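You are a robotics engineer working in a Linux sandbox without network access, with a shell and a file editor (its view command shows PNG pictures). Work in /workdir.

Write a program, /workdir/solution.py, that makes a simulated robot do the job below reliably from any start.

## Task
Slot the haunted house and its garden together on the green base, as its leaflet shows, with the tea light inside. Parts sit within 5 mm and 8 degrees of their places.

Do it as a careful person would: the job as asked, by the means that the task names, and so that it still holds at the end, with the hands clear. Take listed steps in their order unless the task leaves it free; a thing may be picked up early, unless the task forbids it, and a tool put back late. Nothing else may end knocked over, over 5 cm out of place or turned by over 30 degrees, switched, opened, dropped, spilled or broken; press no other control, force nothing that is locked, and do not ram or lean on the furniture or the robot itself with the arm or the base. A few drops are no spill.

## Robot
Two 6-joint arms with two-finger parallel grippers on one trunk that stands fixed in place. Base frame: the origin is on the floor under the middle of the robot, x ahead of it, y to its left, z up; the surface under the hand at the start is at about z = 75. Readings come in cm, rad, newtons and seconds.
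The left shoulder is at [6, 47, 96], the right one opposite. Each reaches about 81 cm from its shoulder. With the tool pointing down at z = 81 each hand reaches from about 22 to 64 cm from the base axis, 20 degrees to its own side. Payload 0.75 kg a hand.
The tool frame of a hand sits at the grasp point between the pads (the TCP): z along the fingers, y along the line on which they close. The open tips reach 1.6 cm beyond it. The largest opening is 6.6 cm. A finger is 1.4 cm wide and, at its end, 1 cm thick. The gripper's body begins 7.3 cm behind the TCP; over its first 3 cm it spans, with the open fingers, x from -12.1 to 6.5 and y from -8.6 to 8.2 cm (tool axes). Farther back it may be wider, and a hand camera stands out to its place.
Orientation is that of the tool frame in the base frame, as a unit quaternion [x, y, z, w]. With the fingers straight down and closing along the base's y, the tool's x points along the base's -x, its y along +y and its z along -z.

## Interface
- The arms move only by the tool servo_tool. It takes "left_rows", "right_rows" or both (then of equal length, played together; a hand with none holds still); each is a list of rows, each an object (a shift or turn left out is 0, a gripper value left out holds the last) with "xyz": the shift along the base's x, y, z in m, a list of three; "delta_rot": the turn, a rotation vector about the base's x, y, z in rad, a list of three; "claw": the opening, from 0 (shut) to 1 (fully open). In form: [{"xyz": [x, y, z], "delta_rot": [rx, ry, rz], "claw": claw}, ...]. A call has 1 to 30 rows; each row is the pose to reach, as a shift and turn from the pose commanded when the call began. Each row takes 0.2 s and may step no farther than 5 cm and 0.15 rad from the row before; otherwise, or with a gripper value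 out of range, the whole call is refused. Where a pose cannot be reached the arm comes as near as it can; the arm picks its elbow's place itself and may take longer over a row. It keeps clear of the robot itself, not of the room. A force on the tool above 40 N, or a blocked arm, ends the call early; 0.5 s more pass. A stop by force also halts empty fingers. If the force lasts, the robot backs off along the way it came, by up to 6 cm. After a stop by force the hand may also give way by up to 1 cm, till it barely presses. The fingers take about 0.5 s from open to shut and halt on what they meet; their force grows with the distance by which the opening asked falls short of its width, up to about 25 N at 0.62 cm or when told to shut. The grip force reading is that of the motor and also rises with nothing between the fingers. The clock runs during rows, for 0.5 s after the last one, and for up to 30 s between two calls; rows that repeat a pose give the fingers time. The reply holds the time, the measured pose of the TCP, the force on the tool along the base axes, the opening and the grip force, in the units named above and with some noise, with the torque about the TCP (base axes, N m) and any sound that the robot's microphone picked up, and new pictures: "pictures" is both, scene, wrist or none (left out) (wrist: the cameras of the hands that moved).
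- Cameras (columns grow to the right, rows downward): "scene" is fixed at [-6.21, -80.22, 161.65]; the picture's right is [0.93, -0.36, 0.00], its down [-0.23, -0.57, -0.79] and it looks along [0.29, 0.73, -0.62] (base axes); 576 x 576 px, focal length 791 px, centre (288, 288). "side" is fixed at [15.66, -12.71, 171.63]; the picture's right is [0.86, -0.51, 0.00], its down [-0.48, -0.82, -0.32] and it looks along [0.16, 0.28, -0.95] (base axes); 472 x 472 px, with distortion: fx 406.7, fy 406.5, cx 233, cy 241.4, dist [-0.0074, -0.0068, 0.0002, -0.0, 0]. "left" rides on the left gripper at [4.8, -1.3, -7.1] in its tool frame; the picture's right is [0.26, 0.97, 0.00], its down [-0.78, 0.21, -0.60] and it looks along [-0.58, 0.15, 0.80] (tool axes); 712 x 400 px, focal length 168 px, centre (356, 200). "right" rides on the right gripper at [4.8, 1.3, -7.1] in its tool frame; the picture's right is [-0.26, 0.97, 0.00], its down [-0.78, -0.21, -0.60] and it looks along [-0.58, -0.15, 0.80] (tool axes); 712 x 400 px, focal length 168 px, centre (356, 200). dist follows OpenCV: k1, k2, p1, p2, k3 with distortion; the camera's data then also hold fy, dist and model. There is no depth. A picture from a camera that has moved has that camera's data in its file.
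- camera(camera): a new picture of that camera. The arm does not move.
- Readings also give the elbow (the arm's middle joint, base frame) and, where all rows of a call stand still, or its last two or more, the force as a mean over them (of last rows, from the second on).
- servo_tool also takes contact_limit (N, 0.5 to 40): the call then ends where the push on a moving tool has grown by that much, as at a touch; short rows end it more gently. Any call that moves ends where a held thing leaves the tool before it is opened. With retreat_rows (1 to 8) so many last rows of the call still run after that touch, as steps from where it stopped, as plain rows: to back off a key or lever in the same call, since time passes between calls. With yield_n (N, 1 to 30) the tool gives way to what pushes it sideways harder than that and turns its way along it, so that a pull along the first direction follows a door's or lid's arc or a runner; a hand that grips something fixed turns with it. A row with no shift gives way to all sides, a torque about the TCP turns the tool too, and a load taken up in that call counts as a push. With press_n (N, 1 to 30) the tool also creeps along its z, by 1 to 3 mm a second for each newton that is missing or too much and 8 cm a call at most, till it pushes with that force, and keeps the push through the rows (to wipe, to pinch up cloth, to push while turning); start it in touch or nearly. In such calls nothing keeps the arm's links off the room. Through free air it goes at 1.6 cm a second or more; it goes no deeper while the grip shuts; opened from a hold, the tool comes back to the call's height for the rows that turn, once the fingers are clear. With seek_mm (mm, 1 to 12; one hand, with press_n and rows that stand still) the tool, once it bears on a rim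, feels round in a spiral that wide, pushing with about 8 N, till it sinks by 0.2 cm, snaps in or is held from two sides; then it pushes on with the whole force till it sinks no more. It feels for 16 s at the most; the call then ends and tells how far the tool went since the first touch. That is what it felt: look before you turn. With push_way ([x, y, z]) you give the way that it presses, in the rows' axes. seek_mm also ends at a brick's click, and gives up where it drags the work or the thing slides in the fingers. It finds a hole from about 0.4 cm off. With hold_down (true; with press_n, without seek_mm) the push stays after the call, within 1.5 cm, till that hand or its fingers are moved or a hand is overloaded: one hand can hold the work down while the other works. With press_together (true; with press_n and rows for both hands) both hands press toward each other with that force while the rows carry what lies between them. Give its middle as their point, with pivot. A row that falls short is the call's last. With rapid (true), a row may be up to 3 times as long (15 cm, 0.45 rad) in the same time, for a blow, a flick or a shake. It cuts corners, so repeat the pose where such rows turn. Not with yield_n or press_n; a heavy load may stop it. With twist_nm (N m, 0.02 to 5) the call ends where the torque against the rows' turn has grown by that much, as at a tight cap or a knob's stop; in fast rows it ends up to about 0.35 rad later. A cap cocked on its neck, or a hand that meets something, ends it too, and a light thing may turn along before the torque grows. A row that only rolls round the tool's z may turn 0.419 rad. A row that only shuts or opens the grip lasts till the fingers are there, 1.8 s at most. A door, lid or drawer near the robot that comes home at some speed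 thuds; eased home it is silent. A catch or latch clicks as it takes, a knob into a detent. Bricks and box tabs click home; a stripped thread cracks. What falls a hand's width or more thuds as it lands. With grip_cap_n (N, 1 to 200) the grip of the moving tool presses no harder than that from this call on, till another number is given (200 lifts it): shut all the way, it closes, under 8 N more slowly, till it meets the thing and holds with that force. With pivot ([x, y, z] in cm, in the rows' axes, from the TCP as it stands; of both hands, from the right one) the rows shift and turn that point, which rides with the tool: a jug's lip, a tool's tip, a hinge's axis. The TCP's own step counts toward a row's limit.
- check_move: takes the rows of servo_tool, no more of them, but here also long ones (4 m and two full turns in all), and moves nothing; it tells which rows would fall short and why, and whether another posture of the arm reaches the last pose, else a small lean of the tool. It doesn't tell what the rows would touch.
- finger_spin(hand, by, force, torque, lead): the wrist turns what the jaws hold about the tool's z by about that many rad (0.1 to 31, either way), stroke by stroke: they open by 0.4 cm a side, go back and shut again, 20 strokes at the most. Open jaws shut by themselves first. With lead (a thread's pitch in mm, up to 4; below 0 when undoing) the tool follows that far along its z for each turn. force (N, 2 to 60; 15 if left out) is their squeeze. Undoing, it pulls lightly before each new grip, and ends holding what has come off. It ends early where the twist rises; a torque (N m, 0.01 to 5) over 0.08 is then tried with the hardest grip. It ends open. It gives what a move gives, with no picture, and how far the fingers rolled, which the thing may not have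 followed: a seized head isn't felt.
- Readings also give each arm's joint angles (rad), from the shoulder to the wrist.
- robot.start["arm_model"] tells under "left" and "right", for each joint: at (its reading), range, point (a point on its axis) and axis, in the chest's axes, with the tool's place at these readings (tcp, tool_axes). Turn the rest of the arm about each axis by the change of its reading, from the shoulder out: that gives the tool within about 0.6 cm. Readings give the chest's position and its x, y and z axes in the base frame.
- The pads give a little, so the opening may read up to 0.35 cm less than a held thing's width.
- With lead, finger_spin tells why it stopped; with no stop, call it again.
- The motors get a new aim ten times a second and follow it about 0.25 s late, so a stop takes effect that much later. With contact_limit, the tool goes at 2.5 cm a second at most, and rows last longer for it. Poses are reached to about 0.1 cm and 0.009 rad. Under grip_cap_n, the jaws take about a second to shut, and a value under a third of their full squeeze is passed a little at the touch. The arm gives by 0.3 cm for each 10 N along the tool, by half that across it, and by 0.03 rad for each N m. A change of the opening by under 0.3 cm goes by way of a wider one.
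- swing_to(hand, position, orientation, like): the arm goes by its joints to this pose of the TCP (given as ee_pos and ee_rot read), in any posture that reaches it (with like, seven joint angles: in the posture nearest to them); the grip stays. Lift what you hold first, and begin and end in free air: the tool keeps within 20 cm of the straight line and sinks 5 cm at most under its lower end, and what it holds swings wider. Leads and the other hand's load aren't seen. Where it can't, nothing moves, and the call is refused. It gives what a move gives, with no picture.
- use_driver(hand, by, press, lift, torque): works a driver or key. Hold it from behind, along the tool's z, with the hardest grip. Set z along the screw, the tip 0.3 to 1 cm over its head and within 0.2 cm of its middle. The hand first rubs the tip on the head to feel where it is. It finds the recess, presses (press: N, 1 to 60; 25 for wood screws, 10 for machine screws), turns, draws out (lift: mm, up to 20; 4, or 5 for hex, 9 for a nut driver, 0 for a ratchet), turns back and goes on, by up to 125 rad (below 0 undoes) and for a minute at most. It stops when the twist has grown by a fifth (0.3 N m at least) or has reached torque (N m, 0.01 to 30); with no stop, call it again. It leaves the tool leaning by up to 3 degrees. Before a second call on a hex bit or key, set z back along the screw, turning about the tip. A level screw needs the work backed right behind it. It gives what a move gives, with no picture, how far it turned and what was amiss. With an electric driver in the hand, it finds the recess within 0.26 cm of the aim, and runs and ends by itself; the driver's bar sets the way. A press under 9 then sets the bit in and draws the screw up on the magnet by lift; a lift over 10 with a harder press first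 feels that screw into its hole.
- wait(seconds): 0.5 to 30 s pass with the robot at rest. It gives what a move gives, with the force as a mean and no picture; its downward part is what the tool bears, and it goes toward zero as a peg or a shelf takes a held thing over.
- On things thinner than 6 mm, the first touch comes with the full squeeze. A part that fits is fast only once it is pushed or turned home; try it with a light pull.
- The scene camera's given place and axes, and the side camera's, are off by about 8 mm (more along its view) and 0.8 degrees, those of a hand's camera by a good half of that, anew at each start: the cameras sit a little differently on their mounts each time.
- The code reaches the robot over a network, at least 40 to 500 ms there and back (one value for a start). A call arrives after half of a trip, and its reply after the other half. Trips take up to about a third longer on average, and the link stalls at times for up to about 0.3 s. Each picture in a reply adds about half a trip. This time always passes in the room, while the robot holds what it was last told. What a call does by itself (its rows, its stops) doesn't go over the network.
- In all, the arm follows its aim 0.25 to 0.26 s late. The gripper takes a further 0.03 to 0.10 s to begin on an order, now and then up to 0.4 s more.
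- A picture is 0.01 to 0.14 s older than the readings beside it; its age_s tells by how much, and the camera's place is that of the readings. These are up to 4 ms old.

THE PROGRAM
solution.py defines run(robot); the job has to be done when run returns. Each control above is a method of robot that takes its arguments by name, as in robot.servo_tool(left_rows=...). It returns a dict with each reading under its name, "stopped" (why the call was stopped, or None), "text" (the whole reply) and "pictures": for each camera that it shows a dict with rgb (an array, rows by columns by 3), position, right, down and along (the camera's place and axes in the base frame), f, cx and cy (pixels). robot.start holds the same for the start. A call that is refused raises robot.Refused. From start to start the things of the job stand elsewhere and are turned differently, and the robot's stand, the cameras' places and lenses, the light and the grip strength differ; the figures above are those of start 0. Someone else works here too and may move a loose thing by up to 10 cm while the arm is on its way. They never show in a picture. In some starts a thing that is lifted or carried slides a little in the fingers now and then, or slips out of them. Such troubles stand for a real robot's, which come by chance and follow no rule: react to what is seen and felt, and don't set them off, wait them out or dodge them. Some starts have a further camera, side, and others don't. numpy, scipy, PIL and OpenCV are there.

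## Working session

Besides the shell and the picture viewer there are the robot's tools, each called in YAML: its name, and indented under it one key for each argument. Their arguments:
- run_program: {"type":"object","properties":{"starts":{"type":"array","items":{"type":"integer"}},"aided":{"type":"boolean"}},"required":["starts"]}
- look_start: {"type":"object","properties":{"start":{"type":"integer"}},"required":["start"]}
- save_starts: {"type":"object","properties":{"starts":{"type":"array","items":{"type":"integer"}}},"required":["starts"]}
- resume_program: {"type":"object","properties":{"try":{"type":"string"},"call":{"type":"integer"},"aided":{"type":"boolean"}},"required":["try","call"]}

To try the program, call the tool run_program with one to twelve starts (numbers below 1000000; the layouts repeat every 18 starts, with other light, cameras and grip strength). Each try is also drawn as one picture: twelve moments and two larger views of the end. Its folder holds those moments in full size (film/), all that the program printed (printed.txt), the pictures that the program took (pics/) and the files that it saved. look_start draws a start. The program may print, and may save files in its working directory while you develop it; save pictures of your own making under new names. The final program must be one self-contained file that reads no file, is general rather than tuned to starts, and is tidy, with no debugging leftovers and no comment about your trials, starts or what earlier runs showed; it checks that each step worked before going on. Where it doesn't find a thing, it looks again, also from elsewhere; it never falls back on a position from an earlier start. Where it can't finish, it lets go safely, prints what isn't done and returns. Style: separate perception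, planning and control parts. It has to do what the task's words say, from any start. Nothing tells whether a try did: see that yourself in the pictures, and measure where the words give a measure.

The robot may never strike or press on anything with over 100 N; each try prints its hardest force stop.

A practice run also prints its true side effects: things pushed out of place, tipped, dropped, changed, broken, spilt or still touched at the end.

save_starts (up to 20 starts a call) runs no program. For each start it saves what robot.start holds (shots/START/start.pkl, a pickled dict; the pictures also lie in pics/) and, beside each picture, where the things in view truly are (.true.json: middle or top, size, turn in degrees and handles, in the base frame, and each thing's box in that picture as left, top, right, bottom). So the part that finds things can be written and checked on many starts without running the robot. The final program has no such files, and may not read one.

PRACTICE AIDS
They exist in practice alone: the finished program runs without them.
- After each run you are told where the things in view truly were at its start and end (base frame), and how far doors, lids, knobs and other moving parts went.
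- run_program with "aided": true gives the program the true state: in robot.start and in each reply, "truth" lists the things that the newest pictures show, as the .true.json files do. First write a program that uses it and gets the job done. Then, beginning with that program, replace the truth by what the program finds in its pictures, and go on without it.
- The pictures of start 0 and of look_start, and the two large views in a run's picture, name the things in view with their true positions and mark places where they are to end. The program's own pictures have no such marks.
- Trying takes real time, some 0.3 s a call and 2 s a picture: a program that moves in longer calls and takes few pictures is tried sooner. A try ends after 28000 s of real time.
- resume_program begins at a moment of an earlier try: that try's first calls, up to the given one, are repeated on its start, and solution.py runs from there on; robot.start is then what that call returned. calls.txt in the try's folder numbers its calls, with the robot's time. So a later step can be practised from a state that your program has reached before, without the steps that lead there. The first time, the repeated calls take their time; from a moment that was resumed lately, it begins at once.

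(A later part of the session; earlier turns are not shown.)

```bash
cd /workdir; cat dev/src/m2*.py | head -400
```

```text
# ==================================================================================================
# Perception
# ==================================================================================================

JOINT_OFFSET = np.radians([0.6, 0.6, 0.6, 1.6, 1.6, 4.5])
JOINT_DRIFT = 0.0015
MOUNT_ERROR = spread(0.3, 0.4)
IN_SLOT = spread((0.02, 0.05, 0.04), (0.5, 1.2, 0.5))
SEATED = spread(0.06, 0.8)
JOSTLED = spread((0.03, 0.1, 0.02), (0.3, 1.5, 0.3))
NEAR = 0.4


def eye(side):
    return side + " eye"


def tone(rgb, black=12):
    """Log brightness and two log colour ratios; differences near the black level count little."""
    logs = np.log(np.maximum(rgb, 0) + black)
    return np.stack([logs.mean(-1), logs[..., 0] - logs[..., 1], logs[..., 2] - logs[..., 1]], -1)


def shaded(materials, rise):
    """The colours of materials on faces whose normals have this upward part."""
    return COLOURS[materials] * (0.62 + 0.38 * np.maximum(rise, -0.2))[..., None]


def lens_of(picture):
    return (float(picture["f"]), np.array([picture["cx"], picture["cy"]]) - 0.5,
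            np.array(picture["rgb"].shape[1::-1]))


def blur_of(rgb):
    """The width in pixels of a sharp edge in this picture, as the search for edges will see it."""
    fine, coarse = (np.hypot(*np.gradient(cv2.GaussianBlur(rgb.mean(2), (0, 0), width))) for width in (0.6, 2))
    ridges = (coarse > np.percentile(coarse, 97)) & (fine >= 0.9 * cv2.dilate(fine, np.ones((3, 3))))
    ratio = np.percentile(fine[ridges] / coarse[ridges], 30)
    return float(np.clip(np.sqrt((4 - 0.6 ** 2) / max(ratio ** 2 - 1, 1)), 0.7, 1.4))


class View:
    """The picture of one hand's camera, or a planned one, with the readings that belong to it."""

    def __init__(self, world, side, picture=None):
        self.side, self.joints, self.gaps = side, dict(world.joints), dict(world.gaps)
        self.focal, self.middle, self.size = world.lens[side]
        self.rgb = None if picture is None else world.balanced(side, picture["rgb"].astype(np.float32))
        self.blur = 1.0 if picture is None else blur_of(self.rgb)

    def project(self, points):
        return points[..., :2] / np.maximum(points[..., 2:], NEAR) * self.focal + self.middle

    def holds(self, pixels, margin=0):
        return ((pixels >= margin) & (pixels <= self.size - 1 - margin)).all(-1)

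    def sample(self, pixels):
        pixels = pixels.astype(np.float32)
        return cv2.remap(self.rgb, pixels[..., 0], pixels[..., 1], cv2.INTER_LINEAR,
                         borderMode=cv2.BORDER_REPLICATE)


class World:
    """A Kalman filter over the poses of all things, the arms' joint errors and the camera mounts.

    Each thing has a pose in its parent: the table (None), another thing or a hand.
    """

    def __init__(self, start):
        chest = np.round(start["chest position"])
        self.chains = {side: Chain(start["arm_model"][side], chest) for side in SIDES}
        self.lens = {side: lens_of(start["pictures"][side]) for side in SIDES}
        self.joints, self.gaps, self.seen_at = {}, {}, {}
        self.parent, self.local, self.gain = {}, {}, {}
        self.offset = {side: np.zeros(6) for side in SIDES}
        self.drift = {side: np.zeros(6) for side in SIDES}
        names = [*SIDES, *(side + " drift" for side in SIDES), *map(eye, SIDES), *SHAPES]
        self.index = {name: slice(6 * k, 6 * k + 6) for k, name in enumerate(names)}
        self.cov = np.zeros((6 * len(names), 6 * len(names)))
        for side in SIDES:
            self.loosen(side, JOINT_OFFSET)
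            self.loosen(side + " drift", np.full(6, JOINT_DRIFT))
            self.put(eye(side), side, CAMERA_MOUNT[side], MOUNT_ERROR)
        self.read(start)

    def copy(self):
        twin = copy.copy(self)
        for name in ("parent", "local", "index", "offset", "drift", "cov", "joints", "gaps"):
            setattr(twin, name, getattr(self, name).copy())
        return twin

    def adopt(self, twin):
        self.__dict__.update(twin.__dict__)

    def read(self, reply):
        for side in SIDES:
            self.joints[side] = np.array(reply[side + "_joint angles"])[Chain.JOINTS]
            self.gaps[side] = reply[side + "_finger_gap"]

    def balanced(self, side, rgb):
        """A picture with its camera's exposure and cast taken out, as judged by the base's green."""
        pixels = rgb[::3, ::3].reshape(-1, 3)
        red, green, blue = pixels.T
        lawn = pixels[(green > 70) & (green > 1.06 * red) & (green > 1.45 * blue) & (green < 2.4 * blue)]
        if len(lawn) > 400:
            gain = COLOURS[GREEN] / np.median(lawn, axis=0)
            self.gain[side] = 0.6 * self.gain.get(side, gain) + 0.4 * gain
        return rgb * self.gain.get(side, np.float32(1))

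    def things(self):
        return [name for name in SHAPES if name in self.local]

    def held(self, side):
        return next((name for name in self.things() if self.parent[name] == side), None)

    def supposing(self, side, joints):
        """A copy of the world in which an arm has truly got to these joints."""
        twin = self.copy()
        twin.joints[side] = joints - self.error(side)
        return twin

    def put(self, name, parent, local, doubt, about=np.eye(4)):
        """Sets a pose afresh, with deviations along the axes of the frame `about` in the thing."""
        self.parent[name], self.local[name] = parent, local
        self.cov[self.index[name], :] = self.cov[:, self.index[name]] = 0
        self.loosen(name, doubt, about)

    def loosen(self, name, doubt, about=np.eye(4)):
        carry = adjoint(about)
        self.cov[self.index[name], self.index[name]] += carry @ np.diag(doubt ** 2) @ carry.T

    def attach(self, name, parent):
        """Gives a thing another parent and leaves it where it is."""
        rows, span = self.relative_rows(name, parent), self.index[name]
        self.parent[name], self.local[name] = parent, self.within(name, parent)
        self.cov[span, :] = rows @ self.cov
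        self.cov[:, span] = self.cov @ rows.T

    def swap(self, first, second):
        """Exchanges the names of two things that are alike."""
        for table in (self.parent, self.local, self.index):
            table[first], table[second] = table[second], table[first]

    def centre(self, name):
        return apply(self.frame(name), SHAPES[name].centre)

    def forget(self, name):
        self.local.pop(name, None)
        self.parent.pop(name, None)

    def age(self):
        """Lets the part of the joint errors that depends on posture fade with the arms' travel."""
        for side in SIDES:
            travel = np.abs(self.joints[side] - self.seen_at.get(side, self.joints[side]))
            keep = np.exp(-travel.max() / 0.4) * np.where(travel > 0, 0.93, 0.99)
            rows = self.index[side + " drift"]
            self.drift[side] = self.drift[side] * keep
            self.cov[rows, :] *= keep[:, None]
            self.cov[:, rows] *= keep
            self.loosen(side + " drift", JOINT_DRIFT * np.sqrt(1 - keep ** 2))
            self.seen_at[side] = self.joints[side]

    def error(self, side):
        """What has to be added to an arm's joint readings."""
        return self.offset[side] + self.drift[side]

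    def true_joints(self, side, view=None):
        return (view or self).joints[side] + self.error(side)

    def frame(self, name, view=None):
        """The pose in the base frame, now or at the time of a view."""
        if name is None:
            return np.eye(4)
        if name in SIDES:
            return self.chains[name].forward(self.true_joints(name, view))
        return self.frame(self.parent[name], view) @ self.local[name]

    def within(self, name, other, view=None):
        return inverse(self.frame(other, view)) @ self.frame(name, view)

    def _twist_rows(self, name, view):
        rows = np.zeros((6, len(self.cov)))
        while name is not None and name not in SIDES:
            rows[:, self.index[name]] = adjoint(self.frame(name, view))
            name = self.parent[name]
        if name is not None:
            twists = self.chains[name].twists(self.true_joints(name, view))
            rows[:, self.index[name]] = rows[:, self.index[name + " drift"]] = twists
        return rows

    def relative_rows(self, name, other, view=None):
        """How the state moves a thing, in its own frame, as seen from another."""
        rows = self._twist_rows(name, view) - self._twist_rows(other, view)
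        return adjoint(inverse(self.frame(name, view))) @ rows

    def nudge(self, change):
        for side in SIDES:
            self.offset[side] = self.offset[side] + change[self.index[side]]
            self.drift[side] = self.drift[side] + change[self.index[side + " drift"]]
        for name in self.local:
            self.local[name] = self.local[name] @ from_twist(change[self.index[name]])

    def absorb(self, rows, twist, information):
        """Takes in a fitted relative twist, which already honours the prior, and its information."""
        gain = self.cov @ rows.T
        prior = rows @ gain + 1e-12 * np.eye(6)
        self.nudge(gain @ np.linalg.solve(prior, twist))
        self.cov = self.cov - gain @ np.linalg.solve(np.eye(6) + information @ prior, information) @ gain.T
        self.cov = (self.cov + self.cov.T) / 2

    def solids(self, name, view=None):
        """The solids of a thing or of a hand's fingers, with their poses in its frame."""
        if name in SIDES:
            return finger_solids((view or self).gaps[name])
        return [(solid, np.eye(4)) for solid in SHAPES[name].solids]

    def scene(self, view):
        """All that the camera of a view may see, as (name, solid, pose in the base frame)."""
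        items = [(None, STAND, np.eye(4))]
        for name in [*self.things(), *SIDES]:
            frame = self.frame(name, view)
            items += [(name, solid, frame @ local) for solid, local in self.solids(name, view)]
        for side in SIDES:
            if side != view.side:
                frame = self.frame(side, view)
                items += [(side, solid, frame) for solid in (*PALM, CAMERA_HOUSING[side])]
                items.append((side, FOREARM, self.chains[side].forearm(self.true_joints(side, view))))
        return items


def clipped(loop):
    """The part of a polygon, in a camera's frame, that lies in front of the camera."""
    kept = []
    for start, end in zip(np.roll(loop, 1, 0), loop):
        if (start[2] > NEAR) != (end[2] > NEAR):
            kept.append(start + (end - start) * (NEAR - start[2]) / (end[2] - start[2]))
        if end[2] > NEAR:
            kept.append(end)
    return np.array(kept)


def render(view, camera, items, pixels, fineness=3):
    """For each pixel: the index of the item that shows there (or -1), its material, rise and depth."""
    item_at, material = np.full(len(pixels), -1), np.full(len(pixels), OPEN)
    rise, depth = np.ones(len(pixels)), np.full(len(pixels), np.inf)
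    rays = np.c_[(pixels - view.middle) / view.focal, np.ones(len(pixels))]
    to_camera = inverse(camera)
    for index, (_, solid, frame) in enumerate(items):
        relative = to_camera @ frame
        corners = apply(relative, solid.corners)
        if corners[:, 2].max() <= NEAR:
            continue
        whole, flat = corners[:, 2].min() > NEAR, view.project(corners)
        chosen = np.arange(len(pixels))
        if whole:
            (left, top), (right, bottom) = flat.min(0), flat.max(0)
            chosen = np.flatnonzero((pixels[:, 0] >= left) & (pixels[:, 0] <= right) &
                                    (pixels[:, 1] >= top) & (pixels[:, 1] <= bottom))
        if not len(chosen):
            continue
        origin = pixels[chosen].min(0) - 1
        cells = np.round((pixels[chosen] - origin) * fineness).astype(int)
        canvas = np.zeros(cells.max(0)[::-1] + 2, np.uint8)
        lens = inverse(relative)[:3, 3]
        height = solid.normal @ lens - solid.offset
        order = np.lexsort((-np.linalg.norm(solid.centre - lens, axis=1) * (solid.layer == SIDE_LAYER),
                            solid.layer))
        for face in order[height[order] > 0]:
            span = slice(solid.first[face], solid.first[face + 1])
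            loop = flat[span] if whole else clipped(corners[span])
            if len(loop):
                loop = loop if whole else view.project(loop)
                cv2.fillPoly(canvas, [np.round((loop - origin) * fineness * 8).astype(np.int32)],
                             int(face) + 1, shift=3)
        faces = canvas[cells[:, 1], cells[:, 0]].astype(int) - 1
        chosen, faces = chosen[faces >= 0], faces[faces >= 0]
        slope = -((solid.normal @ relative[:3, :3].T)[faces] * rays[chosen]).sum(1)
        distance = np.clip(height[faces] / np.maximum(slope, 1e-6), corners[:, 2].min(), corners[:, 2].max())
        nearer = distance < depth[chosen]
        chosen, faces = chosen[nearer], faces[nearer]
        depth[chosen], item_at[chosen], material[chosen] = distance[nearer], index, solid.material[faces]
        rise[chosen] = (solid.normal @ frame[2, :3])[faces]
    return item_at, material, rise, depth


@dataclass
class Edges:
    """Points on the visible edges of one thing, and the colours expected on their two sides."""

    pixel: np.ndarray
    normal: np.ndarray
    rows: np.ndarray
    weight: np.ndarray
    colour: np.ndarray
    known: np.ndarray


PROBES = np.array([-3.4, -2.6, -1.85, -1.1, -0.4, 0.4, 1.1, 1.85, 2.6, 3.4])
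BORDERS = (PROBES[1:] + PROBES[:-1]) / 2
INSIDE = len(PROBES) // 2 - 1


def blurred_edges(colour, blur):
    """From the colours at the probes: where an edge shows through the blur, its contrast, and the
    shares that the probes have in the colours to its two sides."""
    offsets, steps = np.linspace(-1, 1, 21), np.diff(colour, axis=1)
    slope = np.exp(-0.5 * ((offsets[:, None] - BORDERS) / blur) ** 2) @ steps
    peak = np.linalg.norm(slope, axis=2).argmax(1)
    steepest = slope[np.arange(len(peak)), peak]
    contrast = np.linalg.norm(steepest, axis=1)
    contrast *= (abs(offsets[peak]) < 0.95) & ((steepest * steps[:, INSIDE]).sum(1) > 0.45 * contrast ** 2)
    flanks = offsets[peak, None, None] + [[-1.5], [1.5]]
    return offsets[peak], contrast, np.diff(ndtr((np.r_[-99, BORDERS, 99] - flanks) / blur))


def visible_edges(world, view, name):
    """Where the model expects clear edges of a thing; `rows` tells how its twist shifts each."""
    items, camera = world.scene(view), world.frame(eye(view.side), view)
    to_camera, pieces = inverse(camera), []
    for index, (owner, solid, frame) in enumerate(items):
        if owner == name and solid.material[0] != HIDDEN:
            relative = to_camera @ frame
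            facing = solid.normal @ inverse(relative)[:3, 3] > solid.offset
            chosen = facing[solid.edge_face] & (solid.material[solid.edge_face] != OPEN)
            pieces.append(np.c_[apply(relative, solid.edge_point[chosen]),
                                solid.edge_step[chosen] @ relative[:3, :3].T,
                                solid.material[solid.edge_face[chosen]], np.full(chosen.sum(), index)])
    table = np.concatenate(pieces)
    table = table[(table[:, 2] > 1.5) & view.holds(view.project(table[:, :3]), 5)]
    point, step, (own_material, own_item) = table[:, :3], table[:, 3:6], table[:, 6:].T
    pixel = view.project(point)
    run = view.project(point + step / 2) - view.project(point - step / 2)
    normal = unit(np.c_[-run[:, 1], run[:, 0]])
    probes = pixel[:, None] + PROBES[:, None] * normal[:, None]
    item, material, rise, _ = (found.reshape(-1, len(PROBES))
                               for found in render(view, camera, items, probes.reshape(-1, 2)))
    material = np.where(material == PAPER, OPEN, material) if name != "leaflet" else material
    colour = shaded(material, rise)
    bias, contrast, blend = blurred_edges(colour, view.blur)
    good = ((item[:, INSIDE] == own_item) & (material[:, INSIDE] == own_material) & (contrast > 22) &
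            (material[:, INSIDE] != material[:, INSIDE + 1]) & (material[:, 1:-1] != HIDDEN).all(1))
    pull = np.c_[normal * view.focal, -(normal * (pixel - view.middle)).sum(1)] / point[:, 2:]
    to_thing = inverse(world.frame(name, view)) @ camera
    pull = pull @ to_thing[:3, :3].T
    rows = np.c_[pull, np.cross(apply(to_thing, point), pull)]
    weight = np.minimum(np.linalg.norm(run, axis=1) / 3, 2) * np.clip(contrast / 80, 0.3, 1)
    known = (blend * (material != OPEN)[:, None]).sum(2) > 0.7
    return Edges(*(column[good] for column in (
        pixel + bias[:, None] * normal, normal, rows, weight, blend @ colour, known)))


TONE_ERROR = np.array([0.36, 0.14, 0.165])


def edge_candidates(view, edges, reach, most=4):
    """The offsets along each normal at which the picture has an edge, and how well each fits."""
    offsets = np.arange(-2 * reach - 5, 2 * reach + 6) / 2
    line = edges.pixel[:, None] + offsets[:, None] * edges.normal[:, None]
    along = (edges.normal[:, ::-1] * [1, -1])[:, None]
    profile = sum(view.sample(line + shift * along) for shift in (-0.8, 0, 0.8)) / 3
    slope = 2 * np.linalg.norm(gaussian_filter1d(profile, 1.2, axis=1, order=1), axis=2)
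    before, at, after = slope[:, 3:-5], slope[:, 4:-4], slope[:, 5:-3]
    tones = tone(gaussian_filter1d(profile, 0.8, axis=1), 30)
    misfit = np.stack([tones[:, 1:-7], tones[:, 7:-1]], 2) - tone(edges.colour, 30)[:, None]
    cost = (((misfit / TONE_ERROR) ** 2).sum(3) * edges.known[:, None]).sum(2) / 2
    step_cost = (((misfit[:, :, 0] - misfit[:, :, 1]) / TONE_ERROR) ** 2).sum(2)
    cost += np.where(edges.known.all(1)[:, None], step_cost / 2, cost + 0.5)
    brightness = (profile[:, 4:-4].mean(2) + 40) / 140
    fit = np.exp(-cost / 2) * np.clip((at / brightness - 5) / 14, 0, 1) * ((at > before) & (at >= after))
    place = offsets[4:-4] + 0.25 * (before - after) / np.minimum(before - 2 * at + after, -1e-6)
    best = np.argsort(-fit, axis=1)[:, :most]
    return np.take_along_axis(place, best, 1), np.take_along_axis(fit, best, 1)


EDGE_NOISE = 0.55
CLUTTER = 0.06
CLEAR = 0.62
INDEPENDENT_EDGES = 45
MODEL_ERROR = np.diag(spread(0.012, 0.05) ** 2)


def fit_twist(edges, places, fits, prior, start, explore):
    """The twist that lays the edges on most of their candidates, by soft matching.

    `places` count from the twist zero. With `explore`, it sets out from many draws of the prior.
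    Returns the twist, its information, how well each edge is matched and the log likelihood.
    """
    rows, weight = edges.rows, edges.weight * min(1.0, INDEPENDENT_EDGES / edges.weight.sum())
    squares = (rows[:, :, None] * rows[:, None]).reshape(len(rows), 36)
    stiffness = np.linalg.inv(prior)
    twists, widths = start[None], [1.0, 0.7, EDGE_NOISE, EDGE_NOISE, EDGE_NOISE]
    if explore:
        draws = np.random.default_rng(0).standard_normal((explore, 6)) @ np.linalg.cholesky(prior).T
        twists, widths = np.r_[twists, draws], [3.0, 2.2, 1.5] + widths
    for width in widths:
        pull = fits * np.exp(-0.5 * ((places - (twists @ rows.T)[..., None]) / width) ** 2)
        total = pull.sum(2) + CLUTTER
        match = 1 - CLUTTER / total
```

```bash
cd /workdir; cat dev/src/m2*.py | tail -n +401; cat dev/q5.py; cat dev/build.py dev/devblock.py dev/hooks.py
```

```text
        likelihood = np.log(total / CLUTTER) @ weight - 0.5 * ((twists @ stiffness) * twists).sum(1)
        if width < 2 and len(twists) > 12:
            best = np.argsort(-likelihood)[:max(12, len(twists) // 2)]
            twists, pull, total, match, likelihood = (
                array[best] for array in (twists, pull, total, match, likelihood))
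        information = ((match * weight) @ squares).reshape(-1, 6, 6) / width ** 2
        demand = ((pull * places).sum(2) / total * weight) @ rows / width ** 2
        twists = np.linalg.solve(information + stiffness, demand[..., None])[..., 0]
    best = likelihood.argmax()
    return twists[best], information[best], match[best], likelihood[best]


@dataclass
class Sighting:
    """How many edges of a thing a view should show, and which share of them it does."""

    amount: float = 0.0
    share: float = 0.0

    def __bool__(self):
        return bool(self.amount >= 6 and self.share >= 0.42 + 1.2 / self.amount)

    @property
    def clear(self):
        return bool(self) and self.share > CLEAR


def pooled(sightings):
    amount = sum(sighting.amount for sighting in sightings)
    return Sighting(amount, sum(sighting.amount * sighting.share for sighting in sightings) / (amount + 1e-9))


def track(world, view, name):
    """Fits a thing's edges to a view; where they fit, the world learns from it."""
    rows = world.relative_rows(name, eye(view.side), view)
    prior = rows @ world.cov @ rows.T + 1e-12 * np.eye(6)
    gain = world.cov @ rows.T @ np.linalg.inv(prior)
    twist, trial, sighting = np.zeros(6), world, Sighting()
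    for attempt in range(5):
        edges = visible_edges(trial, view, name)
        if edges.weight.sum() < 4:
            return Sighting(edges.weight.sum())
        doubt = np.percentile(np.sqrt(((edges.rows @ prior) * edges.rows).sum(1)), 80)
        reach = int(np.clip(2.5 * doubt / (1 + attempt) + 2, 3, 22))
        places, fits = edge_candidates(view, edges, reach)
        explore = int(min(25 * doubt, 120)) if doubt > 0.8 and attempt < 2 else 0
        fitted, information, match, _ = fit_twist(
            edges, places + (edges.rows @ twist)[:, None], fits, prior, twist, explore)
        shift, twist = np.abs(edges.rows @ (fitted - twist)).mean(), fitted
        sighting = Sighting(edges.weight.sum(), match @ edges.weight / edges.weight.sum())
        if shift < 0.45:
            break
        trial = world.copy()
        trial.nudge(gain @ twist)
    if sighting:
        world.absorb(rows, twist, information @ np.linalg.inv(np.eye(6) + MODEL_ERROR @ information))
    return sighting


def track_best(world, views, name, trials, enough):
    """Fits a thing in each (handicap, world) of `trials` till it fits well enough, and adopts the best."""
    results = []
    for handicap, trial in trials:
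        sightings = [track(trial, view, name) for view in views]
        results.append((any(sightings), pooled(sightings).share - handicap, trial, sightings))
        if any(sightings) and pooled(sightings).share > enough:
            break
    seen, _, trial, sightings = max(results, key=lambda result: result[:2])
    if seen:
        world.adopt(trial)
    return sightings


def track_base(world, views):
    """Fits the base, which is loose and may have been pushed a little."""
    pushed = world.copy()
    pushed.loosen("base", spread((0.5, 0.5, 0.01), (0.02, 0.02, 1.5)))
    return track_best(world, views, "base", ((0.0, world.copy()), (0.08, pushed)), 0.72)


def pinch_frame(world, name):
    """The tool's axes at the finger tips, in the frame of a held part."""
    return inverse(world.local[name]) @ pose(*TIP)


def measure_grip(world, views, name):
    """Finds how a part sits in the fingers, where it may have slid or turned. Returns whether it was seen."""
    pinch, trials = pinch_frame(world, name), []
    across = 2.0 if SHAPES[name].round or edgewise(name, pinch) else 0.3
    for turn, slack in ((0, 1), (0, 3), (-20, 3), (20, 3), (-40, 3), (40, 3)):
        trial = world.copy()
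        trial.local[name] = pose(*TIP, pitch=turn) @ pose(*-TIP) @ world.local[name]
        trial.loosen(name, slack * spread((0.2, 0.01, 0.2), (across, 3, across)), pinch)
        trials.append((0.04 * (slack - 1), trial))
    return any(track_best(world, views, name, trials, CLEAR))


BOARDS = ("base", "wall rack", "garden rack")
BENCH = np.array([(17.0, -40.0), (72.0, 52.0)])
COLOUR_SPREAD = np.array([0.34, 0.11, 0.12])


def ground(world, spots):
    """The height of the table, or of the board on it, at these places."""
    spots = np.c_[np.atleast_2d(spots)[:, :2], np.zeros(len(np.atleast_2d(spots)))]
    height = np.full(len(spots), TABLE_Z)
    for name in BOARDS:
        if name in world.local:
            local = apply(inverse(world.frame(name)), spots)[:, :2]
            height[(np.abs(local) < SHAPES[name].corners.max(0)[:2]).all(1)] = TABLE_Z + BOARD
    return height


def bedded(world, shape, frame):
    """The pose to which a shape settles from about this one, where it may lie across a board's edge."""
    for _ in range(2):
        points = apply(frame, shape.points[::2])
        middle = points.mean(0)
        rise, along_x, along_y = linprog(
            [1, 0, 0], -np.c_[np.ones(len(points)), (points - middle)[:, :2]], points[:, 2] - ground(world, points),
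            bounds=[(None, None), (-0.3, 0.3), (-0.3, 0.3)]).x
        frame = from_twist([*middle + rise * UP, along_y, -along_x, 0]) @ moved(frame, -middle)
    return frame


class Evidence:
    """How much better than by chance, or by the known things, a material explains each pixel."""

    def __init__(self, world, view):
        self.view, self.maps = view, {}
        self.camera = world.frame(eye(view.side), view)
        self.tones = tone(cv2.GaussianBlur(view.rgb, (0, 0), 0.7))
        cells = np.clip((self.tones - [2.4, -1.6, -1.6]) / COLOUR_SPREAD, 0, 31.9).astype(int)
        counts = np.bincount((cells @ [1024, 32, 1]).ravel(), minlength=32 ** 3).reshape(32, 32, 32)
        density = gaussian_filter(counts / counts.sum(), 0.8)[tuple(np.moveaxis(cells, -1, 0))]
        pixels = np.stack(np.meshgrid(*(np.arange(0, size, 2) + 0.5 for size in view.size)), -1)
        _, material, rise, depth = (
            found.reshape(pixels.shape[:2]).repeat(2, 0).repeat(2, 1)
            for found in render(view, self.camera, world.scene(view), pixels.reshape(-1, 2), 1))
        self.depth = cv2.erode(depth.astype(np.float32), np.ones((3, 3)))
        expected, explained = tone(shaded(material, rise)), 0
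        for shift in ((0, 0), (3, 0), (-3, 0), (0, 3), (0, -3)):
            known = np.roll(material != OPEN, shift, (0, 1))
            explained = np.maximum(explained, known * self._density(np.roll(expected, shift, (0, 1))))
        self.chance = density + explained + 2e-4 + 0.01 * (material == PAPER)

    def _density(self, expected):
        return np.exp(-0.5 * (((self.tones - expected) / COLOUR_SPREAD) ** 2).sum(-1)) / 15.7

    def map(self, material, rise):
        if (material, rise) not in self.maps:
            density = self._density(tone(shaded(material, np.array(rise))))
            self.maps[material, rise] = np.log(0.2 + np.minimum(0.8 * density / self.chance, 12))
        return self.maps[material, rise]

    def weigh(self, skin, rest, shifts, floor=-np.inf):
        """The evidence for a surface in this pose at each of these shifts, and its visible area."""
        points, normals = apply(rest, skin[:, :3]), skin[:, 3:6] @ rest[:3, :3].T
        result = np.zeros((2, len(shifts)))
        looks = np.where(normals[:, 2] > -0.8, 3 * skin[:, 6] + np.round(2 * np.maximum(normals[:, 2], 0)), -1)
        for look in np.unique(looks[looks >= 0]).astype(int):
            chosen = looks == look
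            rays = (points[chosen] + (shifts - self.camera[:3, 3])[:, None]).astype(np.float32)
            seen = rays @ self.camera[:3, :3].astype(np.float32)
            pixels = self.view.project(seen)
            column, row = np.moveaxis(np.clip(pixels + 0.5, 0, self.view.size - 1).astype(int), -1, 0)
            weight = np.maximum(-(unit(rays) * normals[chosen]).sum(2), 0) * skin[chosen, 7]
            weight *= self.view.holds(pixels) & (seen[..., 2] > 2) & (seen[..., 2] < self.depth[row, column] + 0.8)
            evidence = np.maximum(self.map(look // 3, look % 3 / 2)[row, column], floor)
            result += (weight * evidence).sum(1), weight.sum(1)
        return result


def contents(world, name):
    """The parts that stand in a board, or that come in it, with their places."""
    if name in world.local:
        return {part: world.local[part] for part in world.things() if world.parent[part] == name}
    return {plate: place for plate, (rack, place) in RACKED.items() if rack == name}


def full_skin(name, riders):
    """The surface of a thing together with that of its contents."""
    skins = [SHAPES[name].skin]
    for part, place in riders.items():
        skin = SHAPES[part].skin[::4]
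        skins.append(np.c_[apply(place, skin[:, :3]), skin[:, 3:6] @ place[:3, :3].T, skin[:, 6], 12 * skin[:, 7]])
    return np.concatenate(skins)


def thinned(skin, count):
    return skin[np.random.default_rng(0).permutation(len(skin))[:count]]


def likely_poses(world, evidences, name, skin, bounds, decoys, most=5):
    """The poses on the bench, within these bounds, in which a thing best explains the colours."""
    shape, found = SHAPES[name], []
    pitch = np.clip(shape.radius / 12, 0.3, 1.0)
    spots = np.stack(np.meshgrid(*(np.arange(low, high, pitch) for low, high in bounds.T)), -1).reshape(-1, 2)
    spots = np.c_[spots, np.full(len(spots), TABLE_Z) if name in BOARDS else ground(world, spots)]
    rough = sum(evidence.weigh(thinned(skin, 50), resting(shape, shape.rests[0], yaw), spots[::2], 0)[0]
                for evidence in evidences for yaw in ((0,) if shape.round else (0, 90)))
    near = np.zeros(len(spots), bool)
    for decoy in decoys:
        rough[np.linalg.norm((spots[::2] - decoy)[:, :2], axis=1) < 3] = -1
    for _ in range(4):
        distance = np.linalg.norm(spots - spots[::2][rough.argmax()], axis=1)
        near |= distance < 0.25 * shape.radius + 1.5 * pitch
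        rough[distance[::2] < 0.5 * shape.radius + 1] = -1
    skin = thinned(skin, 220)
    for tip in shape.rests:
        for yaw in np.arange(0, 360 if tip or not shape.round else 1, 20 if shape.round else 8):
            rest = resting(shape, tip, yaw)
            total = sum(evidence.weigh(skin, rest, spots[near])[0] for evidence in evidences)
            found += [(total[k], moved(rest, spots[near][k])) for k in np.argsort(-total)[:8]]
    if shape.kind in ("plate", "roof"):
        around = np.array(list(itertools.product(np.arange(-1.5, 1.6, 0.5), np.arange(-1.5, 1.6, 0.5), [0])))
        for _, frame in sorted(found, key=lambda entry: -entry[0])[:120:3]:
            if np.ptp(ground(world, apply(frame, shape.corners))):
                frame = bedded(world, shape, frame)
                total = sum(evidence.weigh(skin, frame, around)[0] for evidence in evidences)
                found.append((total.max(), bedded(world, shape, moved(frame, around[total.argmax()]))))
    kept = []
    for total, frame in sorted(found, key=lambda entry: -entry[0]):
        if len(kept) < most and total > 0 and all(
                mismatch(shape, frame, other) > 0.4 * shape.radius for other in kept):
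            kept.append(frame)
    return kept


def mismatch(shape, first, second):
    """How far two poses of a shape are apart at most, apart from its symmetry."""
    points = shape.corners * [0, 0, 1] if shape.round else shape.corners
    return min(np.linalg.norm(apply(first @ pose(yaw=yaw), points) - apply(second, points), axis=1).max()
               for yaw in ((0,) if shape.kind == "fixture" else (0, 180)))


def lay(world, name, frame, shift=0.3, turn=5.0):
    """Enters a thing as lying at about this pose."""
    shape = SHAPES[name]
    centre = pose(*apply(frame, shape.centre))
    steady = shape.kind not in ("pumpkin", "plate") and angle_between(frame[:3, 2], UP) < 1.5
    wobble = 0.08 if steady else 4.0 if shape.round else 2.5
    doubt = spread((shift, shift, 0.02 + 0.03 * wobble), (wobble, wobble, turn))
    world.put(name, None, frame, doubt, inverse(frame) @ centre)


def overlaps(world, name, decoys):
    """Whether a thing lies where another of its kind does, or a decoy."""
    twins = [world.centre(thing) for thing in world.things() if thing != name and SHAPES[thing] is SHAPES[name]]
    return any(np.linalg.norm(spot - world.centre(name)) < 2 for spot in [*twins, *decoys])


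def find(world, views, name, around=None, guesses=(), least=0.45, decoys=()):
    """Searches views for a thing and enters it if it is there.

    It is sought lying on the bench, near `around` or anywhere, and at each (parent, pose) of `guesses`,
    but not at the spots of `decoys`. The `least` share of its edges has to show, and more where its
    colours speak less for it.
    """
    shape, riders, blank = SHAPES[name], contents(world, name), world.copy()
    for thing in (name, *riders):
        blank.forget(thing)
    bounds = BENCH if around is None else np.clip(around[:2] + [[-13], [13]], *BENCH)
    skin, evidences, best = full_skin(name, riders), [Evidence(blank, view) for view in views], (0.0, None)
    lying = [(None, frame) for frame in likely_poses(blank, evidences, name, skin, bounds, decoys)]
    for parent, local in [*guesses, *lying]:
        trial = blank.copy()
        if parent is None:
            lay(trial, name, local, np.clip(shape.radius / 16, 0.3, 1.0), 12 if shape.round else 4)
        else:
            trial.put(name, parent, local, spread(0.25, 3))
        for part, place in riders.items():
            trial.put(part, name, place, IN_SLOT)
        sightings = [track(trial, view, name) for view in views]
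        amount = pooled(sightings).amount
        matched = sum(sighting.amount * sighting.share for sighting in sightings if sighting)
        for evidence in evidences:
            evidence.camera = trial.frame(eye(evidence.view.side), evidence.view)
        total, area = sum(evidence.weigh(skin, trial.frame(name), np.zeros((1, 3)))[:, 0] for evidence in evidences)
        needed = max(least, 0.68 - 0.5 * total / (area + 1e-9))
        if matched > max(needed * amount, 4 * shape.radius) and not overlaps(trial, name, decoys):
            best = max(best, ((total + 0.4 * area) * (matched / amount) ** 2, trial), key=lambda entry: entry[0])
    if best[1] is not None:
        world.adopt(best[1])
    return best[1] is not None
import sys;sys.path.insert(0,'dev')
from lk import *
w=world_of(pickle.load(open(rundir('16.36')+'/state_284.pkl','rb'))['world'])
tr=plan_transfer(w,'forked tree');T=tr.source@tr.grip;print(tr.cost,tr.side,T[:3,3],stretch(w.chains['left'],T))
t=Traveller(w,'left',1.9,False)
for h in range(0,18):
    q=t.raised(T,h)
    print(h,None if q is None else (w.chains['left'].forward(q)[:3,3],round(t.clearance(q),2),round(stretch(w.chains['left'],w.chains['left'].forward(q)),3)))
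q=t.free_above(T,2);print('goal',w.chains['left'].forward(q)[:3,3],q)
L=log('16.36')
for n in (285,286,287,288):
    j=np.array(L[n]['left_joint angles'])[Chain.JOINTS]+w.error('left');print(n,j,w.chains['left'].forward(j)[:3,3],t.clearance(j),L[n]['text'][:200] if 'short' in L[n]['text'] else '')
"""build.py [dev] [only=a,b] [state=path]"""
import glob,sys,json
src=''.join(open(f).read() for f in sorted(glob.glob('/workdir/dev/src/m*.py')))
cfg=dict(a.split('=') for a in sys.argv[1:] if '=' in a)
if 'only' in cfg: cfg['only']=cfg['only'].split(',')
if 'dev' in sys.argv:
    src+=open('/workdir/dev/devblock.py').read().replace("json.load(open('/workdir/dev/cfg.json'))",repr(cfg)).replace("exec(open('/workdir/dev/hooks.py').read())",open('/workdir/dev/hooks.py').read())
compile(src,'solution.py','exec');open('/workdir/solution.py','w').write(src);print(len(src.split('\n')),'lines',cfg)


# ---- development hooks ----
import os, pickle, time, json, traceback
np.set_printoptions(precision=2, suppress=True, linewidth=200)
_CFG = json.load(open('/workdir/dev/cfg.json'))
_S = dict(n=0, t=0, log=[], looks=[], truth=None, cpu=0)
_print = print
def _trace(*a):
    with open('trace.txt', 'a') as o: _print(*a, file=o)
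def print(*a, **k): _trace(*a); _print(*a, **k)
def say(*a): _trace(f"[{_S['n']} {_S['t']:.0f}s]", *a)
class _Robot:
    def __init__(s, robot): s.r = robot; s.start = robot.start; s.Refused = robot.Refused
    def __getattr__(s, name):
        def call(**k):
            rep = getattr(s.r, name)(**k); _S['n'] += 1; _S['t'] = rep.get('time_s', _S['t'])
            if rep.get('truth'): _S['truth'] = rep['truth']
            _S['log'].append(dict(n=_S['n'], name=name, args=k, **{a: b for a, b in rep.items() if a != 'pictures'}))
            if rep.get('stopped'): say('   STOP', str(rep['stopped'])[:110])
            t = rep.get('text', '')
            for line in t.split('\n'):
                if 'sound' in line.lower() or 'short' in line.lower() or 'heard' in line.lower(): say('   TEXT', line[:200])
            return rep
        return call
def _snap(w):
    return {k: copy.copy(v) for k, v in w.__dict__.items() if k != 'chains'}
_track0 = track
def track(world, view, name):
    r = _track0(world, view, name)
    view.__dict__.setdefault('seen', {})[name] = (round(float(r.amount)), round(float(r.share), 2))
    return r
_best0 = track_best
def track_best(world, views, name, *a):
    r = _best0(world, views, name, *a)
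    for v, s in zip(views, r): v.__dict__.setdefault('seen', {})[name] = (round(float(s.amount)), round(float(s.share), 2))
    return r
_pictures0 = Arms.pictures
def _pictures(self, sides):
    views = _pictures0(self, sides)
    _S['looks'].append(dict(n=_S['n'], before=_snap(self.world), views=[(v.side, cv2.imencode('.png', self.reply['pictures'][v.side]['rgb'])[1]) for v in views], truth=self.reply.get('truth')))
    return views
Arms.pictures = _pictures
def _rel(T): return f"{T[:3,3]} {np.degrees(to_twist(T)[3:])}"
def _logged(f, held):
    def g(self, *a, **k):
        _S['depth'] = _S.get('depth', 0) + 1
        try: r = f(self, *a, **k)
        finally: _S['depth'] -= 1
        if _S['depth'] or not _S['looks']: return r
        w = self.world; L = _S['looks'][-1]; focus = a[0] if held else k.get('focus')
        L.update(after=_snap(w), focus=focus, seen=[dict(v.seen) for v in self.views])
        with open('looks.pkl', 'ab') as o: pickle.dump(L, o)
        _S['looks'].clear()
        msg = ' | '.join(f"{v.side[0]}: base {v.seen.get('base')}" + (f" F {v.seen.get(focus)}" if focus else '') for v in self.views)
        if focus and focus in w.local:
            msg += f"  in base {_rel(w.within(focus, 'base'))}"
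            if w.parent[focus] in SIDES: msg += f" tip {pinch_frame(w, focus)[:3,3]} lean {angle_between(w.local[focus][:3,2], -UP):.0f} {r}"
        bad = [(v.side[0], n, s) for v in self.views for n, s in v.seen.items() if s[0] > 35 and s[1] < 0.35 and n != focus]
        say('   look', msg, bad or '')
        return r
    return g
Job.look = _logged(Job.look, False); Job.look_at_load = _logged(Job.look_at_load, True)
_find0 = find
def find(world, views, name, *a, **k):
    t = time.process_time(); r = _find0(world, views, name, *a, **k)
    say('   find', name, len(views), r, f"{world.parent[name]} {_rel(world.frame(name))} tilt {angle_between(world.frame(name)[:3,2], UP):.0f}" if r else '', f"{time.process_time() - t:.1f}s")
    return r
def _wrap(cls, name, show=lambda *a, **k: '', after=None):
    f = getattr(cls, name, None)
    if f is None: return
    def g(self, *a, **k):
        if show: say(name, show(self, *a, **k))
        r = f(self, *a, **k)
        if after: say(' ', name, '->', after(self, r, *a, **k))
        return r
    setattr(cls, name, g)
exec(open('/workdir/dev/hooks.py').read())
def run(robot):
    R = _Robot(robot)
    if _CFG.get('state'):
        R.start = dict(robot.start); R.start['pictures'] = {a: dict(f=168, cx=356, cy=200, rgb=np.zeros((400, 712, 3))) for a in SIDES}
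        R.start.setdefault('arm_model', pickle.load(open('/workdir/dev/model.pkl', 'rb')))
    job = Job(R); steps = list(STEPS); t0 = time.process_time()
    fit0 = job.fit
    def fit(name, *a, **k):
        if _CFG.get('only') and name not in _CFG['only']: return job.in_place(name)
        if _CFG.get('state') and job.in_place(name) and not k.get('unsure'): return True
        pickle.dump(dict(world=_snap(job.world), aim=job.arms.aim, play=job.arms.play, extra={k: v for k, v in job.__dict__.items() if k not in ('world', 'arms', 'views', 'sightings', 'fit', 'survey', 'pair_pumpkins')}), open(f"state_{_S['n']}.pkl", 'wb'))
        say('=====', name, k or ''); return fit0(name, *a, **k)
    job.fit = fit
    if _CFG.get('state'):
        st = pickle.load(open(_CFG['state'], 'rb')); job.world.__dict__.update(st['world']); job.world.read(robot.start)
        job.arms.aim, job.arms.play = st['aim'], st['play']; job.__dict__.update(st['extra']); job.survey = job.pair_pumpkins = lambda: None; globals()['hemmed_in'] = lambda *a: False
        _S['n'] = int(_CFG['state'].split('_')[-1][:-4])
    try: exec(open(_CFG['exp']).read(), globals() | dict(job=job, world=job.world, arms=job.arms, G=globals())) if _CFG.get('exp') else job.run()
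    except Exception: print(traceback.format_exc())
    finally:
        pickle.dump(_S['log'], open('log.pkl', 'wb')); say('cpu', time.process_time() - t0)
        pickle.dump(_snap(job.world), open('end.pkl', 'wb'))
_wrap(Job, 'take', lambda s, n, t: f"{n} {t.side} lean {angle_between((t.source @ t.grip)[:3,2], -UP):.0f} pinch {apply(t.grip, TIP)} at {t.source[:3,3]} tilt {angle_between(t.source[:3,2], UP):.0f} -> {t.place.parent} {t.place.final}")
_wrap(Job, 'put', lambda s, n, p: f"{n} {s.world.parent[n]} {p.parent} {p.final} {p.local[:3,3]}")
_wrap(Job, 'sits', None, lambda s, r, w: f"{r} h {w.height():.2f} {np.array(deviation(w.name, s.world.frame(w.name), w.place.frame(s.world)))} {(inverse(w.place.frame(s.world)) @ s.world.frame(w.name))[:3,3]}")
_wrap(Job, 'enter', None, lambda s, r, w, e: f"{w.name} e {e} aside {w.aside} h {w.height():.2f} off {s.arms.miss(w.side, w.tool(w.height()), w.foot())[:2]} F {s.arms.push(w.side):.1f}")
_lower0 = Job.lower
def _lower(s, w, floor, force):
    _S['steps'] = []; _S['way'] = w
    try: _lower0(s, w, floor, force)
    finally: say(f"  lower {w.name} floor {floor} force {force}: " + ' '.join(_S.pop('steps')))
Job.lower = _lower
_wrap(Job, 'true_up', lambda s, w: _rel(s.world.within(w.name, 'base')), lambda s, r, w: _rel(s.world.within(w.name, 'base')))
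_wrap(Job, 'search', lambda s, *a: a)
_wrap(Job, 'survey', lambda s: '', lambda s, r: '\n'.join(f"{n} {_rel(s.world.frame(n))}" for n in s.world.things() if n not in RACKED) + f"\n{ {k: np.degrees(v) for k, v in s.world.offset.items()} }")
_wrap(Job, 'park', lambda s, a: a)
_wrap(Arms, 'grip', None, lambda s, r, side, gap: f"{gap:.2f} gap {s.world.gaps[side]} force {s.reply[side + '_gripper_force']}")
_settle0 = Arms.settle
def _settle(s, side, tool, about, *a, **k):
    n = _S['n']; r = _settle0(s, side, tool, about, *a, **k); m = s.miss(side, tool, about)
    say(f"    settle {_S['n'] - n} calls -> {r:.1f} {m[:3]} {np.degrees(m[3:])}"); return r
Arms.settle = _settle
_line0 = Arms.line
def _line(s, side, tool, *b, **k):
    a = s.world.frame(side); r = _line0(s, side, tool, *b, **k)
    if 'steps' in _S: _S['steps'].append(f"{_S['way'].height():.2f}({s.push(side):.0f}){'' if r else '!'}")
    elif k or not r: say(f"    line {r} asked {tool[:3,3] - a[:3,3]} got {s.world.frame(side)[:3,3] - a[:3,3]} force {s.reply[side + '_wrist_force']} gap {s.world.gaps[side]}")
    return r
Arms.line = _line
_wrap(Job, 'review', lambda s, n: '', lambda s, r, n: r)
_dip0 = Arms.dip
def _dip(s, side, depth, **k):
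    a = s.world.frame(side); r = _dip0(s, side, depth, **k)
    say(f"    dip {r} asked {depth:.2f} got {s.world.frame(side)[:3,3] - a[:3,3]} force {s.reply[side + '_wrist_force']}")
    return r
Arms.dip = _dip
```

```bash
cd /workdir; python3 dev/q5.py; grep -n "forked" runs/016_start36/trace.txt | head -20; cat dev/lk.py
```

```text
5.011486641821122 left [44.41 -7.01 84.34] 0.9794452370618438
0 (array([44.42, -7.01, 84.34]), np.float64(2.03), np.float64(0.98))
1 (array([44.42, -7.01, 85.34]), np.float64(2.84), np.float64(0.981))
2 (array([44.42, -7.01, 86.34]), np.float64(2.85), np.float64(0.984))
3 (array([44.21, -6.72, 87.34]), np.float64(2.68), np.float64(0.98))
4 (array([44.14, -6.62, 88.34]), np.float64(2.62), np.float64(0.981))
5 (array([43.69, -5.99, 89.34]), np.float64(2.22), np.float64(0.971))
6 (array([43.55, -5.79, 90.34]), np.float64(2.7), np.float64(0.971))
7 (array([43.4 , -5.58, 91.34]), np.float64(3.68), np.float64(0.97))
8 (array([43.26, -5.38, 92.34]), np.float64(14.02), np.float64(0.97))
9 (array([43.11, -5.18, 93.34]), np.float64(15.02), np.float64(0.97))
10 (array([42.97, -4.97, 94.34]), np.float64(15.95), np.float64(0.97))
11 (array([42.82, -4.77, 95.34]), np.float64(16.59), np.float64(0.971))
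12 (array([42.68, -4.57, 96.34]), np.float64(17.23), np.float64(0.972))
13 (array([42.53, -4.36, 97.34]), np.float64(17.87), np.float64(0.974))
14 (array([40.36, -1.31, 98.34]), np.float64(8.3), np.float64(0.921))
15 (array([40.07, -0.9 , 99.34]), np.float64(9.4), np.float64(0.92))
16 (array([ 39.78,  -0.49, 100.34]), np.float64(9.87), np.float64(0.919))
17 (array([ 39.49,  -0.08, 101.34]), np.float64(15.09), np.float64(0.918))
goal [44.42 -7.01 86.34] [ 0.87  1.06  0.56  0.32  1.17 -0.76]
285 [ 1.57  0.74  0.85 -0.87  1.99  1.9 ] [ 20.16   0.75 102.06] 16.67898707019451 
286 [ 0.95  0.93  0.6   0.17  1.4  -0.38] [39.29 -5.17 90.99] 3.476350878595455 
287 [ 0.86  1.04  0.53  0.32  1.23 -0.73] [44.33 -6.5  87.86] 2.6993067522461436 
288 [ 0.86  1.05  0.52  0.32  1.23 -0.73] [44.43 -6.58 87.92] 2.8089247580779233 
218:[284 567s] ===== forked tree 
219:[284 567s] take forked tree left lean 27 pinch [0.   1.75 6.3 ] at [44.45 -9.18 76.42] tilt 0 -> base True
222:[288 581s]    find forked tree 1 True garden rack [44.57 -9.4  76.27] [2.   5.42 1.07] tilt 6 2.3s
228:forked tree: the fingers met something
229:[289 585s] search ('forked tree', array([44.98, -9.55, 80.65]))
231:[292 593s]    look r: base (176, 0.82) [('r', 'leaflet', (84, 0.28)), ('r', 'forked tree', (87, 0.19))]
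232:[294 599s]    look r: base (251, 0.76) [('r', 'forked tree', (46, 0.28))]
233:[294 599s]    find forked tree 2 True garden rack [44.55 -9.29 76.68] [ 0.11 -0.15  1.22] tilt 0 4.4s
234:[294 599s] take forked tree left lean 36 pinch [0.  0.  3.4] at [44.55 -9.29 76.68] tilt 0 -> base True
242:[306 626s] put forked tree left base True [ 4.3 10.   0. ]
249:[315 654s]   enter -> forked tree e 1.0 aside 0 h 0.86 off [0.15 0.05] F 1.8
250:[319 658s]   lower forked tree floor None force 8.0: 0.45(1) 0.00(2) -0.12(9) -0.10(14)
276:[353 725s] take tall tree left lean 9 pinch [ 0.  -2.2  6.8] at [25.28  0.86 75.45] tilt 0 -> forked tree True
284:[365 751s] put tall tree left forked tree True [0. 0. 0.]
296:[387 792s]    look l: base (60, 0.84) F (109, 0.85)  in base [4.53 9.85 3.44] [-1.18  0.67 90.34] tip [-0.03 -2.29  6.8 ] lean 8 True [('l', 'forked tree', (60, 0.11))]
import sys;sys.path.insert(0,'dev')
import eng
from eng import *
model=pickle.load(open('/workdir/dev/model.pkl','rb'))
CH={a:Chain(model[a],np.array([0,0,96.])) for a in SIDES}
def rundir(r):
    a,_,b=str(r).partition('.');return glob.glob(f'/workdir/runs/{int(a):03d}_start{b or "*"}')[0]
def log(r): return {e['n']:e for e in pickle.load(open(rundir(r)+'/log.pkl','rb'))}
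def looks(r,want=None):
    with open(rundir(r)+'/looks.pkl','rb') as f:
        while True:
            try: L=pickle.load(f)
            except EOFError: return
            if want is None or L['n'] in want: yield L
def world_of(snap):
    w=World.__new__(World);w.__dict__.update({k:copy.copy(v) for k,v in snap.items()});w.chains=CH;return w
def views_of(L,w):
    g=dict(w.gain);out=[]
    for s,png in L['views']:
        v=View(w,s);v.rgb=cv2.imdecode(png,1).astype(np.float32)*g.get(s,np.float32(1));v.blur=blur_of(v.rgb);out.append(v)
    return out
def rel(T): return f"{T[:3,3]} {np.degrees(to_twist(T)[3:])}"
def crop_at(w,v,name,hw=110,hh=75):
    c=v.project(apply(inverse(w.frame(eye(v.side),v))@w.frame(name,v),SHAPES[name].centre))
    x=int(np.clip(c[0],hw,712-hw));y=int(np.clip(c[1],hh,400-hh));return (x-hw,y-hh,x+hw,y+hh)
if __name__=='__main__':
    # lk.py run n,n,n cols mode(full|crop|raw|both) [scale]
    ims=[];lab=[];mode=sys.argv[4];sc=int(sys.argv[5]) if len(sys.argv)>5 else (1 if mode=='full' else 3)
    want=sys.argv[2].split(',')
    for L in looks(sys.argv[1],[int(x.rstrip('lr')) for x in want]):
        w=world_of(L['after'])
        for v in views_of(L,w):
            if not (str(L['n']) in want or f"{L['n']}{v.side[0]}" in want): continue
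            f=L['focus'] if L['focus'] in w.local else 'base'
            c=None if mode=='full' else crop_at(w,v,f,330//sc,225//sc)
            if mode in('raw','both'): ims.append(overlay(w,v,[],sc,c));lab.append(f"{L['n']}{v.side[0]}")
            if mode!='raw': ims.append(overlay(w,v,w.things()+[v.side],sc,c));lab.append(f"{L['n']}{v.side[0]}")
    cv2.imwrite('/workdir/dev/a.png',mont(ims,int(sys.argv[3]),1,lab))
```

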